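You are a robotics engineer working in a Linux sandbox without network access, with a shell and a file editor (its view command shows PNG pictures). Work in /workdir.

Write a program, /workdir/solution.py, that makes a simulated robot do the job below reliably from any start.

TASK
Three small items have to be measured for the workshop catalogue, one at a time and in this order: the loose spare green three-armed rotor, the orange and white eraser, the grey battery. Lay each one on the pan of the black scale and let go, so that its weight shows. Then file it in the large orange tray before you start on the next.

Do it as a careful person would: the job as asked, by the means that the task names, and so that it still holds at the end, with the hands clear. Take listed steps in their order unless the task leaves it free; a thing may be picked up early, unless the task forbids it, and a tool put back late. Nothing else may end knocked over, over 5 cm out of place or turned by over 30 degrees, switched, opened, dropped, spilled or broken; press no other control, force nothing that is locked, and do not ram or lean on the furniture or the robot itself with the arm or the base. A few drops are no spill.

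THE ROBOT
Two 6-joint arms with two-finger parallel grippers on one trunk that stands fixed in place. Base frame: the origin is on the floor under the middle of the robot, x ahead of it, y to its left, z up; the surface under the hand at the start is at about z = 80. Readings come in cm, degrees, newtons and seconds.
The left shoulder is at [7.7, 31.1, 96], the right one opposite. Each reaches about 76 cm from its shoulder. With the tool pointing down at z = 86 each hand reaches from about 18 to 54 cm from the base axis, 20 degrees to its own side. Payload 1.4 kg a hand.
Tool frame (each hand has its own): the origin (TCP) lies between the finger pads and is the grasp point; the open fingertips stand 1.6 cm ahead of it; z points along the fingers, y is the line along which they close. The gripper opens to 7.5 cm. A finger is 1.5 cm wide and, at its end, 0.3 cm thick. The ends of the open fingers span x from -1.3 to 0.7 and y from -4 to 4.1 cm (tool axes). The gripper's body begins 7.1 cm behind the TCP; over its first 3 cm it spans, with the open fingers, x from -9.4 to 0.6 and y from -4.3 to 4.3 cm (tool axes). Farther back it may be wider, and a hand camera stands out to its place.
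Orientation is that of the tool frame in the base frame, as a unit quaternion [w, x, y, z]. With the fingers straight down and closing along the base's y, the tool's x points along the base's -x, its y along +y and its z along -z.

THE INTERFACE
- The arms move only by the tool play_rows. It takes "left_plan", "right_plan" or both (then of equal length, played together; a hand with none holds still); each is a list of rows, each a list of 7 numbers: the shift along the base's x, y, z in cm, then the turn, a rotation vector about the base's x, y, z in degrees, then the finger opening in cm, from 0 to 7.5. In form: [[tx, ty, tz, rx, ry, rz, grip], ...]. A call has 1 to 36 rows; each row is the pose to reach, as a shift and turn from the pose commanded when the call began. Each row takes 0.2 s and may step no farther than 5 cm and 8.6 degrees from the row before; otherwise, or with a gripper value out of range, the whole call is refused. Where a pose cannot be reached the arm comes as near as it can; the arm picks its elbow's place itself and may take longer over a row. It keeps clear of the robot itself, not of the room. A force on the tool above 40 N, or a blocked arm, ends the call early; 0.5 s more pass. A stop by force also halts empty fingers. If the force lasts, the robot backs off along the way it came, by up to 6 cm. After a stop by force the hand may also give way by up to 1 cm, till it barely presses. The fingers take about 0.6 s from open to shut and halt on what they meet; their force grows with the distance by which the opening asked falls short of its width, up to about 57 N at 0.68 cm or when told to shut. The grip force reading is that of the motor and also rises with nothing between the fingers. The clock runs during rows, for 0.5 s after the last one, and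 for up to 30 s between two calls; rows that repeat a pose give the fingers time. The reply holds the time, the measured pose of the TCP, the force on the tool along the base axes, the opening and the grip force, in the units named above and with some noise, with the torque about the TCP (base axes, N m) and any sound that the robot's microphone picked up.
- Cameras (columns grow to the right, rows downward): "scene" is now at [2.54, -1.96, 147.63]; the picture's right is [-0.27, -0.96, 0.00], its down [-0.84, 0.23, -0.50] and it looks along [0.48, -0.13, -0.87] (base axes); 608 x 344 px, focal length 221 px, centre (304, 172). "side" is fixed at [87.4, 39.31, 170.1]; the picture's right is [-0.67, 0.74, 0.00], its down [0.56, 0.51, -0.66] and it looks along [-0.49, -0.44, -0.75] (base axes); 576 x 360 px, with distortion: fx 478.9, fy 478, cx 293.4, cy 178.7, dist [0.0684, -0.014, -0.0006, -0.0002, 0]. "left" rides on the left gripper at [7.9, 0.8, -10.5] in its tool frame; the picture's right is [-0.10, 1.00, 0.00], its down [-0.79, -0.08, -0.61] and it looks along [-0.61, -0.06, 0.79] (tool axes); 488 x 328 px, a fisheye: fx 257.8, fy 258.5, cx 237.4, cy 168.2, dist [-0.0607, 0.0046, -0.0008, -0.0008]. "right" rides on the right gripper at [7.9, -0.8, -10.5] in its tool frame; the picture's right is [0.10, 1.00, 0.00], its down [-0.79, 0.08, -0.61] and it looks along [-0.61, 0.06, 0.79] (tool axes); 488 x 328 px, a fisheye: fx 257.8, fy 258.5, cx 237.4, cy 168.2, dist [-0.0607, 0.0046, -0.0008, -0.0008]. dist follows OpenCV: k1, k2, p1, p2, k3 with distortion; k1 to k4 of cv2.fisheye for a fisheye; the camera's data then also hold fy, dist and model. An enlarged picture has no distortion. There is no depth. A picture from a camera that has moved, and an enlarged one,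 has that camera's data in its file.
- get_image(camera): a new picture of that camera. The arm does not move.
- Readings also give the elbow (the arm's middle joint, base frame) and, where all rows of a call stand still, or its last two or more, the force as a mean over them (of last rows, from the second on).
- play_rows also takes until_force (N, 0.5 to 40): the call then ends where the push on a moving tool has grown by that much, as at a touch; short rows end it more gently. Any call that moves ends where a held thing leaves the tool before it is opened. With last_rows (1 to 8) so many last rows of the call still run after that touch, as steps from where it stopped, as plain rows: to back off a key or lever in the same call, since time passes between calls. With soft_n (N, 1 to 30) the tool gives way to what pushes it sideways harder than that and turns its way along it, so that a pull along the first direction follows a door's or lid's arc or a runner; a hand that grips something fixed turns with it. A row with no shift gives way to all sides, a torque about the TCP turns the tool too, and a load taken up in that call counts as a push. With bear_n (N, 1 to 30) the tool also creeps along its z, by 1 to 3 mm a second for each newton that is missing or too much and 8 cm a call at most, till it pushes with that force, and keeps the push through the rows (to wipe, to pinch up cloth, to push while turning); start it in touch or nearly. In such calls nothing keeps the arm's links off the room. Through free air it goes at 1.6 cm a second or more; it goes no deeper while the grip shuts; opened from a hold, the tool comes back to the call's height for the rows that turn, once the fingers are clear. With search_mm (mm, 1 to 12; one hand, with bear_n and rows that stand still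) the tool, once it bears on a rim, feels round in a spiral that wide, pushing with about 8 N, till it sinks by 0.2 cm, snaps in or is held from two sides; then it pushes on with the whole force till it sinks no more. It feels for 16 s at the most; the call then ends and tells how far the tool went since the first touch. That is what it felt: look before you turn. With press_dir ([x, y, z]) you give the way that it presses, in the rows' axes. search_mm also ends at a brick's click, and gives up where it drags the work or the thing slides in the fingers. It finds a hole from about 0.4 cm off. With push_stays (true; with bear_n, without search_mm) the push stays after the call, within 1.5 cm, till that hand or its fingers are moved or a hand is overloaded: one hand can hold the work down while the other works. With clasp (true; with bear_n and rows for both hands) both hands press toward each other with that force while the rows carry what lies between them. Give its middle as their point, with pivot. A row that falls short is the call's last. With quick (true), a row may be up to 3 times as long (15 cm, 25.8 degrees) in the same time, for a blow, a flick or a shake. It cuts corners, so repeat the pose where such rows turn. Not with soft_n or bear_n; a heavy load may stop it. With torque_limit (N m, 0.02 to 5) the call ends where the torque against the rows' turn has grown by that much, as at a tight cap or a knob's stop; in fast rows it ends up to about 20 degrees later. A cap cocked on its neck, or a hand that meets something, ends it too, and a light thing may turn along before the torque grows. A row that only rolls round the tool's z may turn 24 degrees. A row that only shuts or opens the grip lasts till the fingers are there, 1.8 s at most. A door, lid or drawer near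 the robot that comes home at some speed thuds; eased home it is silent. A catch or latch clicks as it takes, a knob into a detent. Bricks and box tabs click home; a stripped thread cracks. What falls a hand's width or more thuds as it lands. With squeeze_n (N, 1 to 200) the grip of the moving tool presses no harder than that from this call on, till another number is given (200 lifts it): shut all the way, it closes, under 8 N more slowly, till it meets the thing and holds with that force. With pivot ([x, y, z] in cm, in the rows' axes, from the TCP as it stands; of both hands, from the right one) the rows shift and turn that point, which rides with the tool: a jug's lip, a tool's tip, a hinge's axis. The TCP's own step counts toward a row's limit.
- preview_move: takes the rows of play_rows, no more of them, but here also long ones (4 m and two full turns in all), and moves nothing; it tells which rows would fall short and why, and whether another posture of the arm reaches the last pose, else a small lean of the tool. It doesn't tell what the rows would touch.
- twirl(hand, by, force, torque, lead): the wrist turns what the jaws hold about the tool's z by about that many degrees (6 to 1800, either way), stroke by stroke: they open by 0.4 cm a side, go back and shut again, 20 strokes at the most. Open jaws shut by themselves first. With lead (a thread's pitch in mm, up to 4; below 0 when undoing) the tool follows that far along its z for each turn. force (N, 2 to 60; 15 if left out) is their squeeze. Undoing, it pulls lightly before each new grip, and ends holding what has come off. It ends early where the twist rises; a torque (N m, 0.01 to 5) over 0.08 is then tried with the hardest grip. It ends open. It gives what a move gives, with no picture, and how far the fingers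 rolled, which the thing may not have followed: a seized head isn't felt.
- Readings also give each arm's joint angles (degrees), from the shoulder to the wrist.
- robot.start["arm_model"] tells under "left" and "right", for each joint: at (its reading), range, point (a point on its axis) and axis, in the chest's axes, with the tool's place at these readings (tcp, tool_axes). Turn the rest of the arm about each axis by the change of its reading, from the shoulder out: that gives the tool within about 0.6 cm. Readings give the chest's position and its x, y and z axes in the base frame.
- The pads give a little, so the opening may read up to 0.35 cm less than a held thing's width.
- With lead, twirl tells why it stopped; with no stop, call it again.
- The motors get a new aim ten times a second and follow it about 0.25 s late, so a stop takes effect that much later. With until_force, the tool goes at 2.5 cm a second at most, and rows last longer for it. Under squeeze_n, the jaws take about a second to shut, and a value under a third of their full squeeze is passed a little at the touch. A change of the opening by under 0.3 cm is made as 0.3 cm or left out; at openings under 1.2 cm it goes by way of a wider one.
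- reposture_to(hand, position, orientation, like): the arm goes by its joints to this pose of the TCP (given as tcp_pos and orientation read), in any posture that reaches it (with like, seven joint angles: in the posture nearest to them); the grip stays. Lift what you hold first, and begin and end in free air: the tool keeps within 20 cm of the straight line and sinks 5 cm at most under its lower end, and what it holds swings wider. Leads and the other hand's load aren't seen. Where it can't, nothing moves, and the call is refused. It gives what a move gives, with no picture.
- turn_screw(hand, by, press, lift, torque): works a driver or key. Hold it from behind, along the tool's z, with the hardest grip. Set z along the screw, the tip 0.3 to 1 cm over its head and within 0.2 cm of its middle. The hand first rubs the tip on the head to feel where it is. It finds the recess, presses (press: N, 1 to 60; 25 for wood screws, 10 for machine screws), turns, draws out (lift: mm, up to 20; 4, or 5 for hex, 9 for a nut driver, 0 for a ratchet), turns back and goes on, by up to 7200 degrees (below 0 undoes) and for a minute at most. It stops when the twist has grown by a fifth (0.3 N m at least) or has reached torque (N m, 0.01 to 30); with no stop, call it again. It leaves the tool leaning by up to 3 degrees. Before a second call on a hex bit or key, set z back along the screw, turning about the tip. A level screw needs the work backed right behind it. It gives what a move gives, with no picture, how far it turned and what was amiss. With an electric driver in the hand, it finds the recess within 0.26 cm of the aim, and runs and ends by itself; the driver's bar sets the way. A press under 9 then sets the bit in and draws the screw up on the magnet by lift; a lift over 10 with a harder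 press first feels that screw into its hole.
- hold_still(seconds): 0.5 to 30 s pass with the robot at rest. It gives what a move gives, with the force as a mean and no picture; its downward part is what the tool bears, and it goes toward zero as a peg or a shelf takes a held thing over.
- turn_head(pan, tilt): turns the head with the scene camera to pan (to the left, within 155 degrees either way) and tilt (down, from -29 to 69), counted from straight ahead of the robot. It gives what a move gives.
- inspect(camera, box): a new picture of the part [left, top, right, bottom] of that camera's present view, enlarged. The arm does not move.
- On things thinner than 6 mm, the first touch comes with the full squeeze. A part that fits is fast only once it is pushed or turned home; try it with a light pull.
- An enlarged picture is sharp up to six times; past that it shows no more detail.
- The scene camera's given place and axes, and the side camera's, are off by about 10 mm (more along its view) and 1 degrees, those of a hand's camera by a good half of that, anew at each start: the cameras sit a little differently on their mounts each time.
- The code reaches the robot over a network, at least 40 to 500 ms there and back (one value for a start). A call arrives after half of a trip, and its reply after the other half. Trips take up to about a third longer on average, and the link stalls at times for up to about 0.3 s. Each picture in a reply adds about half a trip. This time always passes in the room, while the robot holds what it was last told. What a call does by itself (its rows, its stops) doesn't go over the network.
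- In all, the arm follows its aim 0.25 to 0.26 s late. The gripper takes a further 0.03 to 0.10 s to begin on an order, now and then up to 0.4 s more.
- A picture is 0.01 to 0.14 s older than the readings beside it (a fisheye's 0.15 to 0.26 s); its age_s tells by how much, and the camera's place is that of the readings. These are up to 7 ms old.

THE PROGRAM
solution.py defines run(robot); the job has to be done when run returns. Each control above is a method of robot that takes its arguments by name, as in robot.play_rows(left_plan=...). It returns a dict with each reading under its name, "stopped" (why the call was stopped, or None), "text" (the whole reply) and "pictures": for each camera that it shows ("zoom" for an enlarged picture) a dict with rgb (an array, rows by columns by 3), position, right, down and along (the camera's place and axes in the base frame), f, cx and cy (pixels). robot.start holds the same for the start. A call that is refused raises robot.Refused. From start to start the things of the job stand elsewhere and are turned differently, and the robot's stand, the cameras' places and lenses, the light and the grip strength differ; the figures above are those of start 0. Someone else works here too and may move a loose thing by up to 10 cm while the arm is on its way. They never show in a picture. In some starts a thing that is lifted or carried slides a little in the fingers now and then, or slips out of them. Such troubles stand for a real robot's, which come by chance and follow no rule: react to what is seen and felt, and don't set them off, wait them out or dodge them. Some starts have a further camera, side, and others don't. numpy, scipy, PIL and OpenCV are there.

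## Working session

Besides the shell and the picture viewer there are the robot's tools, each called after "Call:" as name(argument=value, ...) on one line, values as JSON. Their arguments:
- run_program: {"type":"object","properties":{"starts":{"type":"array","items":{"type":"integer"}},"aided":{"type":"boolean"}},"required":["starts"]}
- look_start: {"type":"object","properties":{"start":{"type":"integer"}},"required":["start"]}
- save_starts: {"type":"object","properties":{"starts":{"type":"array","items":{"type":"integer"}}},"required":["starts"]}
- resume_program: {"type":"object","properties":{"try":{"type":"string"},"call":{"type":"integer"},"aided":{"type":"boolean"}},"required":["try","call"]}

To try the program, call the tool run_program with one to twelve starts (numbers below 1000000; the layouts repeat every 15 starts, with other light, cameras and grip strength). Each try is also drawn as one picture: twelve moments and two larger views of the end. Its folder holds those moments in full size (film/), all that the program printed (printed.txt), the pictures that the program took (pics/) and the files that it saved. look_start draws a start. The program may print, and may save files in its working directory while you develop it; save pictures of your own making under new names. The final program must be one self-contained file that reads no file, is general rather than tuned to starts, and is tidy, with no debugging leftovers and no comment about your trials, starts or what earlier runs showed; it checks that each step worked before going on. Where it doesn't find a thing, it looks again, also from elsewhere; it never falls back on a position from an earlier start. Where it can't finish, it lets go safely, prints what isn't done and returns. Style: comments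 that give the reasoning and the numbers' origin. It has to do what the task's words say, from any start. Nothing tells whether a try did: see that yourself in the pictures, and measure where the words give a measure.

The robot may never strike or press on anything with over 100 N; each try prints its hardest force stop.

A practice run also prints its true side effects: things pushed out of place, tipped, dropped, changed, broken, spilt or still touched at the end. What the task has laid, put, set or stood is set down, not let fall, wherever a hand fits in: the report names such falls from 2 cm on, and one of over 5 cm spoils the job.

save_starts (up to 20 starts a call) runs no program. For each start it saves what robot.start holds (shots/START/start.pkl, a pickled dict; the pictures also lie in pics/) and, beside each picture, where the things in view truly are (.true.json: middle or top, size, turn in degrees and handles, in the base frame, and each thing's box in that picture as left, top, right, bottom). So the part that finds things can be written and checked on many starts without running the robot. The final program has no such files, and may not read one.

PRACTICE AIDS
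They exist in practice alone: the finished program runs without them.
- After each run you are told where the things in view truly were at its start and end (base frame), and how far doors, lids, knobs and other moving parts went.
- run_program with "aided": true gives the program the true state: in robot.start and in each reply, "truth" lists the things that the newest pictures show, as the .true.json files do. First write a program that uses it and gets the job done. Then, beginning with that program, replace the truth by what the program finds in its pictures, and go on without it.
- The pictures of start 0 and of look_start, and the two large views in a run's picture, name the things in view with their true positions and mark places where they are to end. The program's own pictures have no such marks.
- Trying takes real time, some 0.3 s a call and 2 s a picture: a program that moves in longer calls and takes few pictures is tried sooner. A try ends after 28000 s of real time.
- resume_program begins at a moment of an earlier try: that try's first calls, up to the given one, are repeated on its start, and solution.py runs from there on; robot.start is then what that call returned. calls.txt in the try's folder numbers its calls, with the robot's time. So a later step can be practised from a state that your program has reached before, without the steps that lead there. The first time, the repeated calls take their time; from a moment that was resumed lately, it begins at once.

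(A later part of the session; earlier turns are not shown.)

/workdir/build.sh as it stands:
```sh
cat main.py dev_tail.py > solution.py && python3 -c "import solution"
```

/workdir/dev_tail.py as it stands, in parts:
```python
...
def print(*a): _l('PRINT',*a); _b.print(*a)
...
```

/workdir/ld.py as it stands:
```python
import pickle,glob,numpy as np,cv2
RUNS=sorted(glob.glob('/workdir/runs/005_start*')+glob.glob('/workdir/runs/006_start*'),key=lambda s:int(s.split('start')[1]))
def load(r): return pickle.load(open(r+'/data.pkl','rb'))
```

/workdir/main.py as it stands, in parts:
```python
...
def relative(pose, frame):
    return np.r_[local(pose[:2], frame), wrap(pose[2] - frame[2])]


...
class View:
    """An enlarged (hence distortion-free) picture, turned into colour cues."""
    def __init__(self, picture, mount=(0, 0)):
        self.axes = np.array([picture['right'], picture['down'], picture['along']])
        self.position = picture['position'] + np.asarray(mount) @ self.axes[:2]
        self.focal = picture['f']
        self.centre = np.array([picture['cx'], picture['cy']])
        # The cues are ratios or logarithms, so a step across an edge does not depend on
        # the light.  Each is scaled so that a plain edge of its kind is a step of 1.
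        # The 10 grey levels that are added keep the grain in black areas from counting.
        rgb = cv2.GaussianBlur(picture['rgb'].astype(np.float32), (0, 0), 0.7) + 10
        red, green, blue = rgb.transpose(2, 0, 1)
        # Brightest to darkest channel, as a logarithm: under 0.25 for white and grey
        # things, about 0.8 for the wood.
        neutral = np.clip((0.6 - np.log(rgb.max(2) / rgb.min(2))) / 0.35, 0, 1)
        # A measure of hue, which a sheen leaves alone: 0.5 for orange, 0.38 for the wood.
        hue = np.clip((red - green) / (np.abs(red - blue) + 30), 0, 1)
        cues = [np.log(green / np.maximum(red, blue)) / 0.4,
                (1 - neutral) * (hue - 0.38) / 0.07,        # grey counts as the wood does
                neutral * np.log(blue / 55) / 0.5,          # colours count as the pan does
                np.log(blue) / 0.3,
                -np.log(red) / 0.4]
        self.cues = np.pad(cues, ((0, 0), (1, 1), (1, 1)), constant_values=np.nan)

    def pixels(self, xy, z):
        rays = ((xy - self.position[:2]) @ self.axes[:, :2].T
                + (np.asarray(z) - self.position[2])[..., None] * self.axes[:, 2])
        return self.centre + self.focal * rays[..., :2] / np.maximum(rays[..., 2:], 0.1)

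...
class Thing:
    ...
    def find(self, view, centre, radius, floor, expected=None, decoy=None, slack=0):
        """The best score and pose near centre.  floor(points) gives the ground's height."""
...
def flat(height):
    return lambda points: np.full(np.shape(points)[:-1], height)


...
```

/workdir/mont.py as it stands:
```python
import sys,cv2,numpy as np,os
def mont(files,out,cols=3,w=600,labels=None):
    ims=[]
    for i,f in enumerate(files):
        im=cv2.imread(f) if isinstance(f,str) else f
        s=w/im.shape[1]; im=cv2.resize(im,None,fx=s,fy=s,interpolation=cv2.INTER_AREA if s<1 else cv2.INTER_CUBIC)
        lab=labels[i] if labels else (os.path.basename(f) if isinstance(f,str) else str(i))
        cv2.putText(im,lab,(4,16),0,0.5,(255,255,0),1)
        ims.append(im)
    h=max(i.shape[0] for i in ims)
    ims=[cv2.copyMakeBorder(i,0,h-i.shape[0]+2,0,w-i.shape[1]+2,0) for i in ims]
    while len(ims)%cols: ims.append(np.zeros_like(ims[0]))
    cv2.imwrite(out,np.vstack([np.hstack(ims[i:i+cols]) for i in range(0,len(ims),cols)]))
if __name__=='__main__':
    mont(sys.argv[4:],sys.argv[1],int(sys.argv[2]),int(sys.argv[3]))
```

```bash
cd /workdir && cat sh.py && python3 - <<'E'
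import pickle
D=pickle.load(open('runs/008_start7/data.pkl','rb'))
for i,d in enumerate(D[:22]):
    print(i,d['cam'],d['pic']['rgb'].shape,[(f['name'],round(f['score'],2)) for f in d['fits']])
E
```

```text
import sys,pickle,numpy as np,cv2,main as M
from mont import mont
TH={t.name:t for t in M.ITEMS+(M.SCALE,M.TRAY,M.DISPLAY)}
def pic(x):
    im=x['pic']['rgb'][...,::-1].copy(); v=M.View(x['pic'],x.get('mount',(0,0)))
    for f in x['fits']:
        t=TH[f['name']]
        if f['pose'] is not None and f['score']>t.least-.25:
            for p in v.pixels(M.placed(t.points,f['pose']),f['floor']+t.high): cv2.circle(im,(int(p[0]*4-2),int(p[1]*4-2)),6,(255,0,255) if f['score']>t.least-.08 else (0,255,255),-1,cv2.LINE_AA,2)
    return im
if __name__=='__main__':
    ims=[];lab=[]
    for a in sys.argv[3:]:
        r,ix=a.split(':'); d=pickle.load(open('runs/%s/data.pkl'%r,'rb'))
        for i in ix.split(','):
            x=d[int(i)]; ims.append(pic(x)); lab.append('%s #%s %s'%(r.split('start')[-1],i,' '.join('%.2f'%f['score'] for f in x['fits'] if f['radius']<25)))
    mont(ims,'v/t.png',int(sys.argv[1]),int(sys.argv[2]),lab)
0 left (488, 488, 3) []
1 right (488, 488, 3) []
2 scene (344, 608, 3) [('scale', 1.0), ('tray', 0.31), ('rotor', 1.0), ('eraser', 0.97), ('battery', 1.0)]
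3 scene (344, 608, 3) [('scale', 1.0), ('tray', 0.98), ('rotor', 1.0), ('eraser', 0.97), ('battery', 1.0)]
4 scene (344, 608, 3) [('scale', 0.34), ('tray', 0.98), ('rotor', 0.21), ('eraser', 0.63), ('battery', 0.69)]
5 left (488, 488, 3) [('rotor', 1.18)]
6 left (488, 488, 3) [('rotor', 0.95)]
7 left (488, 488, 3) [('rotor', 0.85)]
8 scene (344, 608, 3) [('scale', 0.91)]
9 scene (344, 608, 3) [('scale', 1.17), ('tray', 0.29), ('rotor', 1.04), ('eraser', 1.14), ('battery', 1.18)]
10 scene (344, 608, 3) [('scale', 1.18), ('tray', 1.15), ('rotor', 1.01), ('eraser', 1.14), ('battery', 1.18)]
11 scene (344, 608, 3) [('scale', 0.38), ('tray', 1.17), ('rotor', 0.26), ('eraser', 0.63), ('battery', 0.69)]
12 scene (344, 608, 3) [('display', 1.18)]
13 right (488, 488, 3) [('rotor', 1.18)]
14 right (488, 488, 3) [('rotor', 0.0)]
15 scene (344, 608, 3) [('scale', 1.17), ('tray', 0.3), ('rotor', 0.85), ('eraser', 1.15), ('battery', 1.18)]
16 scene (344, 608, 3) [('scale', 1.18), ('tray', 1.16), ('rotor', 0.78), ('eraser', 1.15), ('battery', 1.18)]
17 scene (344, 608, 3) [('scale', 0.38), ('tray', 1.17), ('rotor', 0.26), ('eraser', 0.63), ('battery', 0.68)]
18 right (488, 488, 3) [('rotor', 1.16)]
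19 right (488, 488, 3) [('rotor', 0.98)]
20 right (488, 488, 3) [('rotor', 0.89)]
21 scene (344, 608, 3) [('tray', 0.86)]
```

```bash
cd /workdir && python3 sh.py 3 600 008_start7:9,15,16,6,7,14
```

```text
(no output)
```

View /workdir/v/t.png

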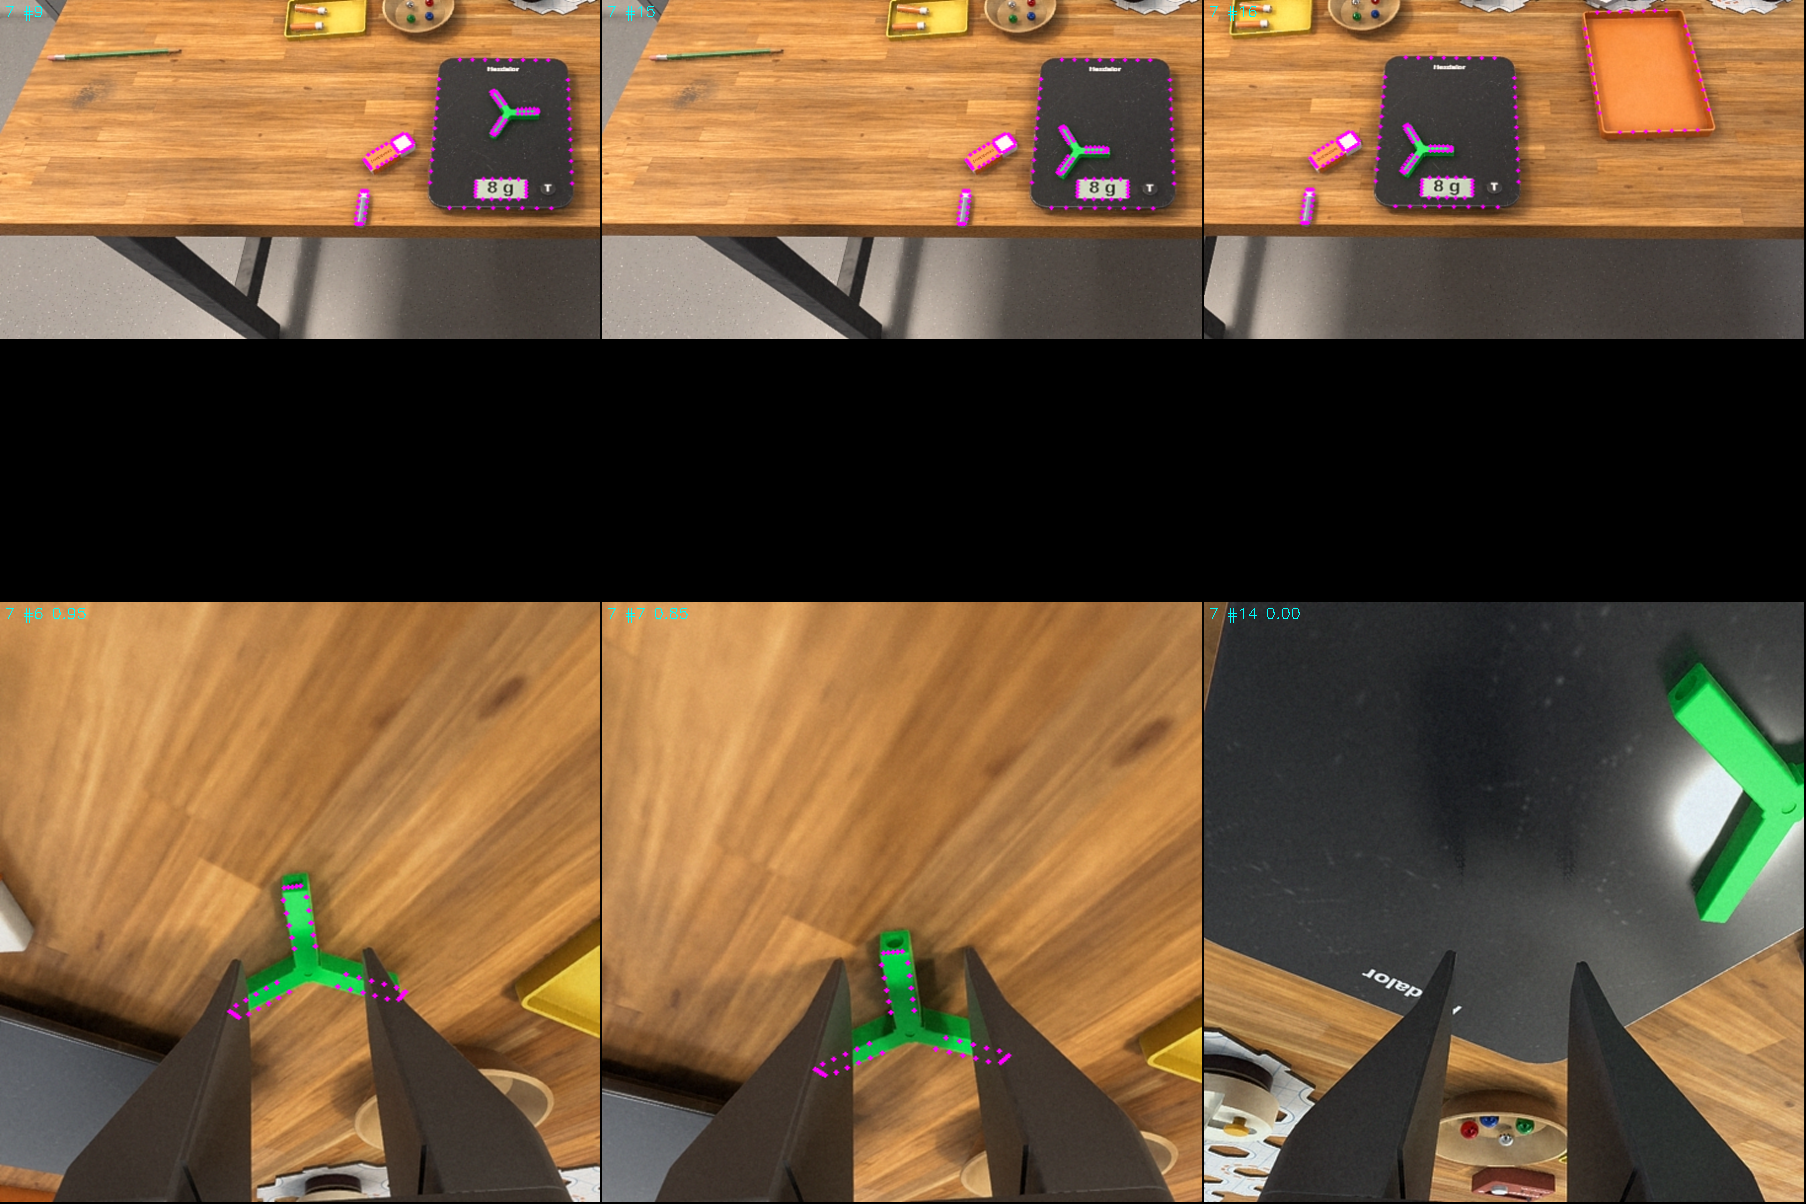

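```bash
cd /workdir && python3 - <<'E'
import pickle,numpy as np,cv2,main as M
D=pickle.load(open('runs/008_start7/data.pkl','rb'))
d=D[16]; v=M.View(d['pic'])
f=[f for f in d['fits'] if f['name']=='rotor'][0]
c=v.pixels(f['pose'][:2],82.3).astype(int)
im=d['pic']['rgb'][c[1]-40:c[1]+40,c[0]-40:c[0]+40]
g=v.cues[0,1:-1,1:-1][c[1]-40:c[1]+40,c[0]-40:c[0]+40]
np.set_printoptions(linewidth=200)
print(im[30:52,58].T); print(np.round(g[30:52,58],1))
a=cv2.resize(im[...,::-1],None,fx=8,fy=8,interpolation=cv2.INTER_NEAREST)
b=cv2.resize(np.clip(g*80+60,0,255).astype(np.uint8),None,fx=8,fy=8,interpolation=cv2.INTER_NEAREST)
cv2.imwrite('v/t.png',np.hstack([a,cv2.cvtColor(b,cv2.COLOR_GRAY2BGR)]))
E
cat t9.py
```

```text
[[ 59  54  50  51  30  20  65  72  60  63  70  82   4   0   5  27  10  21  34  43  47  47]
 [ 61  56  52  56  55  97 202 245 246 246 250 241 139 108 112 114  62  43  46  49  50  49]
 [ 57  51  47  47  29  34  93 110 104 110 115 121  39  23  33  47  21  24  36  43  45  45]]
[0.  0.1 0.1 0.4 1.3 1.9 1.9 1.9 1.9 1.9 1.8 1.8 2.4 2.9 2.6 2.1 1.9 1.2 0.6 0.3 0.2 0.1]
from ld import *; import main as M; from vis import truth
from collections import defaultdict
np.set_printoptions(precision=2,suppress=True,linewidth=160)
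TH={t.name:t for t in M.ITEMS+(M.SCALE,M.TRAY)}
S=defaultdict(list)
for r in RUNS:
    d=load(r)
    if not d: continue
    views=[(M.View(x['pic']),np.array([42,y])) for x,y in zip(d[1:4],(25,-5,-35))]
    seen=M.Job.search(type('J',(),dict(known={}))(),views)
    for k,t in TH.items():
        T,z=truth(d[1],k); fl=(lambda p:M.floor_under(p,seen)) if t in M.ITEMS else M.flat(80)
        dec=M.compose(seen[M.SCALE],M.LOGO) if k=='battery' else None
        S[k+' true'].append(max(t.find(v,m,30,fl,None,dec)[0] for v,m in views))
        if t not in seen or not t.close(seen[t],T,4,8): print('MISS',r,k,seen.get(t),T); continue
        # best false: blank out the thing
        best=0
        for v,m in views:
            c=v.cues.copy(); p=v.pixels(M.placed(t.footprint*1.15,seen[t]),np.array(80.7)).astype(int)+1
            mask=cv2.fillConvexPoly(np.zeros(c.shape[1:],np.uint8),cv2.convexHull(p),1); mask=cv2.dilate(mask,np.ones((9,9)))>0
            v.cues[:,mask]=np.nan; best=max(best,t.find(v,m,30,fl,None,dec)[0]); v.cues=c
        S[k+' false'].append(best)
    for x in d:
        tag=x['tag'].split()
        if tag[0] in('hover','low','down','on','in'):
            k=tag[1] if len(tag[0])>2 else tag[2]; T,z=truth(x,k); z=min((80,80.2,81.8),key=lambda a:abs(a-z)); hand=len(tag[0])>2
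            s,p=TH[k].find(M.View(x['pic']),T,6,M.flat(z+.4*hand),T if hand else T+[*(seen[M.SCALE]-truth(x,'scale')[0])[:2],0],slack=.5*hand)
            S[k+' '+tag[0]].append(s)
            if p is None or not TH[k].close(p,T,4,12): print('off',r.split('_')[-1],x['tag'],s,p,T)
for k in sorted(S): print('%-14s'%k,np.sort(S[k])[:3],np.median(S[k]).round(2),np.sort(S[k])[-2:])
```

View /workdir/v/t.png

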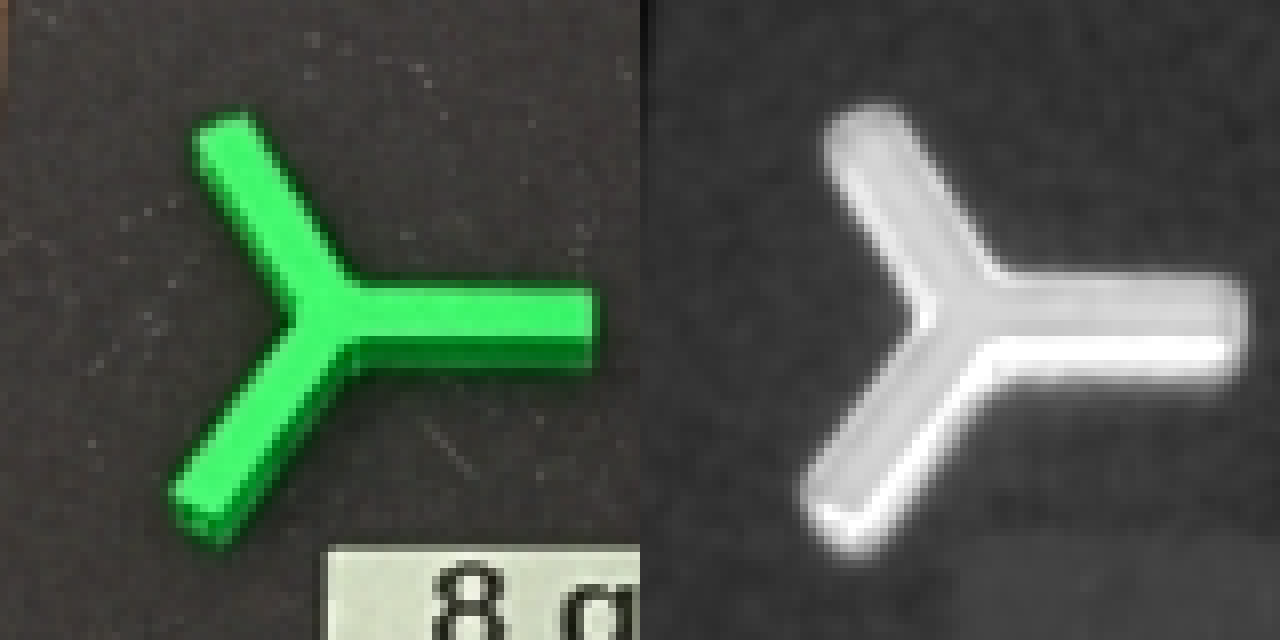

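```bash
cd /workdir && cat > t10.py <<'E'
# re-score logged pictures for one thing with the present main.py
import sys,glob,pickle,numpy as np,main as M
from multiprocessing import Pool
TH={t.name:t for t in M.ITEMS+(M.SCALE,M.TRAY,M.DISPLAY)}
name=sys.argv[1]
def job(r):
    out=[]
    for i,x in enumerate(pickle.load(open(r,'rb'))):
        for f in x['fits']:
            if f['name']!=name or f['pose'] is None: continue
            t=TH[name]; v=M.View(x['pic'],x.get('mount',(0,0))); hand=x['cam'] in('left','right')
            s,p=t.find(v,f['pose'],5,M.flat(f['floor']),f['pose'],slack=.5*hand)
            true=f['score']>t.least-.08
            out.append((('hand' if hand else x['cam'])+(' true' if true else ' false'),s-.18,r.split('/')[1],i,None if p is None else M.relative(p,f['pose'])))
    return out
if __name__=='__main__':
    R=sum(Pool(8).map(job,sorted(glob.glob('runs/0[0-9][0-9]_*/data.pkl')) if len(sys.argv)<3 else sorted(sum([glob.glob('runs/%s_*/data.pkl'%a) for a in sys.argv[2:]],[]))),[])
    for k in sorted({r[0] for r in R}):
        a=sorted([r for r in R if r[0]==k],key=lambda r:r[1])
        print(k,len(a),'median %.2f'%a[len(a)//2][1],['%.2f %s:%d'%r[1:4] for r in (a[:8] if 'true' in k else a[-4:])])
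E
nproc; python3 t10.py rotor 008
cp main.py main_v1.py
python3 - <<'E'
s=open('/workdir/main.py').read()
s=s.replace("cues = [np.log(green / np.maximum(red, blue)) / 0.4,","cues = [(green - np.maximum(red, blue)) / 45,")
open('/workdir/main.py','w').write(s)
E
python3 t10.py rotor 008; python3 t9.py | grep -i "rotor\|MISS"
```

```text
2
hand true 38 median 0.92 ['0.65 008_start4:7', '0.66 008_start0:15', '0.67 008_start13:15', '0.67 008_start13:7', '0.67 008_start7:7', '0.68 008_start12:7', '0.68 008_start10:19', '0.69 008_start12:15']
scene false 51 median 0.31 ['0.92 008_start0:25', '0.92 008_start0:33', '0.92 008_start0:40', '0.92 008_start10:3']
scene true 84 median 1.00 ['0.68 008_start7:16', '0.74 008_start7:15', '0.83 008_start7:10', '0.85 008_start7:9', '0.97 008_start4:9', '0.98 008_start13:10', '0.98 008_start0:10', '0.98 008_start4:10']
hand true 38 median 0.91 ['0.60 008_start7:20', '0.60 008_start4:15', '0.62 008_start10:19', '0.63 008_start4:7', '0.63 008_start13:15', '0.63 008_start0:15', '0.63 008_start13:7', '0.66 008_start7:7']
scene false 51 median 0.39 ['0.92 008_start0:25', '0.92 008_start0:33', '0.92 008_start0:40', '0.92 008_start10:3']
scene true 84 median 1.00 ['1.00 008_start0:11', '1.00 008_start0:2', '1.00 008_start0:3', '1.00 008_start0:10', '1.00 008_start0:19', '1.00 008_start0:26', '1.00 008_start0:34', '1.00 008_start0:41']
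off start0 down rotor left 0.7571281123161315 [51.9  11.14 97.12] [53.2 11.9 83. ]
off start6 hover rotor left 1.1 [41.51 15.88 79.2 ] [45.5 15.2 78. ]
off start9 in tray rotor 0.0 None [ 42.3   2.7 261. ]
rotor down     [0.68 0.72 0.75] 0.94 [1.18 1.18]
rotor false    [0.37 0.38 0.4 ] 0.42 [0.48 0.57]
rotor hover    [0.85 1.04 1.1 ] 1.18 [1.18 1.18]
rotor in       [0.   1.18 1.18] 1.18 [1.18 1.18]
rotor low      [0.76 0.83 0.84] 1.01 [1.18 1.18]
rotor on       [1.17 1.18 1.18] 1.18 [1.18 1.18]
rotor true     [1. 1. 1.] 1.0 [1. 1.]
```

```bash
cd /workdir && sed -i 's|(green - np.maximum(red, blue)) / 45|(green - np.maximum(red, blue)) / 35|' main.py && python3 t10.py rotor 008; python3 t9.py | grep -i "rotor\|MISS"; for n in eraser battery scale tray; do echo $n; python3 t10.py $n 008; done
```

```text
hand true 38 median 0.93 ['0.63 008_start7:20', '0.65 008_start13:15', '0.65 008_start13:7', '0.65 008_start10:19', '0.66 008_start0:15', '0.66 008_start4:7', '0.67 008_start7:7', '0.68 008_start0:7']
scene false 51 median 0.44 ['0.92 008_start0:25', '0.92 008_start0:33', '0.92 008_start0:40', '0.92 008_start10:3']
scene true 84 median 1.00 ['1.00 008_start0:2', '1.00 008_start0:3', '1.00 008_start0:10', '1.00 008_start0:11', '1.00 008_start0:19', '1.00 008_start0:26', '1.00 008_start0:34', '1.00 008_start0:41']
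off start4 down rotor left 0.7474741268157958 [43.63 23.28 51.31] [ 44.4  24.1 186. ]
off start6 hover rotor left 1.1 [41.49 15.86 79.62] [45.5 15.2 78. ]
off start9 in tray rotor 0.0 None [ 42.3   2.7 261. ]
rotor down     [0.75 0.76 0.76] 0.96 [1.18 1.18]
rotor false    [0.44 0.44 0.45] 0.47 [0.52 0.61]
rotor hover    [0.91 1.08 1.1 ] 1.18 [1.18 1.18]
rotor in       [0.   1.18 1.18] 1.18 [1.18 1.18]
rotor low      [0.8  0.84 0.86] 1.04 [1.18 1.18]
rotor on       [1.18 1.18 1.18] 1.18 [1.18 1.18]
rotor true     [1. 1. 1.] 1.0 [1. 1.]
eraser
hand true 38 median 0.97 ['0.76 008_start13:20', '0.77 008_start4:20', '0.79 008_start13:21', '0.82 008_start0:21', '0.84 008_start0:20', '0.85 008_start12:20', '0.86 008_start13:30', '0.89 008_start7:33']
scene false 46 median 0.63 ['0.67 008_start12:19', '0.68 008_start12:26', '0.68 008_start4:39', '0.68 008_start12:4']
scene true 89 median 0.94 ['0.72 008_start0:49', '0.75 008_start0:48', '0.76 008_start0:34', '0.76 008_start0:41', '0.77 008_start0:33', '0.77 008_start0:40', '0.77 008_start13:41', '0.77 008_start13:34']
battery
hand true 36 median 1.00 ['0.85 008_start4:45', '0.86 008_start10:54', '0.86 008_start13:45', '0.87 008_start0:45', '0.88 008_start10:46', '0.90 008_start12:45', '0.91 008_start10:53', '0.92 008_start4:37']
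scene false 57 median 0.75 ['0.79 008_start13:11', '0.79 008_start4:41', '0.79 008_start13:4', '0.79 008_start4:4']
scene true 78 median 1.00 ['0.77 008_start4:25', '0.77 008_start4:19', '0.77 008_start4:3', '0.79 008_start4:33', '0.80 008_start4:18', '0.91 008_start0:48', '0.92 008_start10:58', '0.95 008_start10:57']
scale
scene false 37 median 0.33 ['0.49 008_start12:34', '0.49 008_start12:49', '0.56 008_start0:9', '0.57 008_start0:32']
scene true 116 median 0.95 ['0.52 008_start13:34', '0.52 008_start13:26', '0.53 008_start13:49', '0.53 008_start13:41', '0.56 008_start13:19', '0.56 008_start0:47', '0.57 008_start0:17', '0.57 008_start0:24']
tray
scene false 45 median 0.29 ['0.32 008_start12:9', '0.33 008_start12:2', '0.34 008_start4:2', '0.34 008_start7:29']
scene true 108 median 0.98 ['0.67 008_start7:51', '0.68 008_start7:21', '0.71 008_start0:3', '0.71 008_start0:10', '0.71 008_start0:18', '0.71 008_start0:25', '0.71 008_start0:33', '0.71 008_start0:40']
```

```bash
cd /workdir && sed -i 's|(green - np.maximum(red, blue)) / 35|(green - np.maximum(red, blue)) / 40|' main.py && sh build.sh
```

```text
(no output)
```

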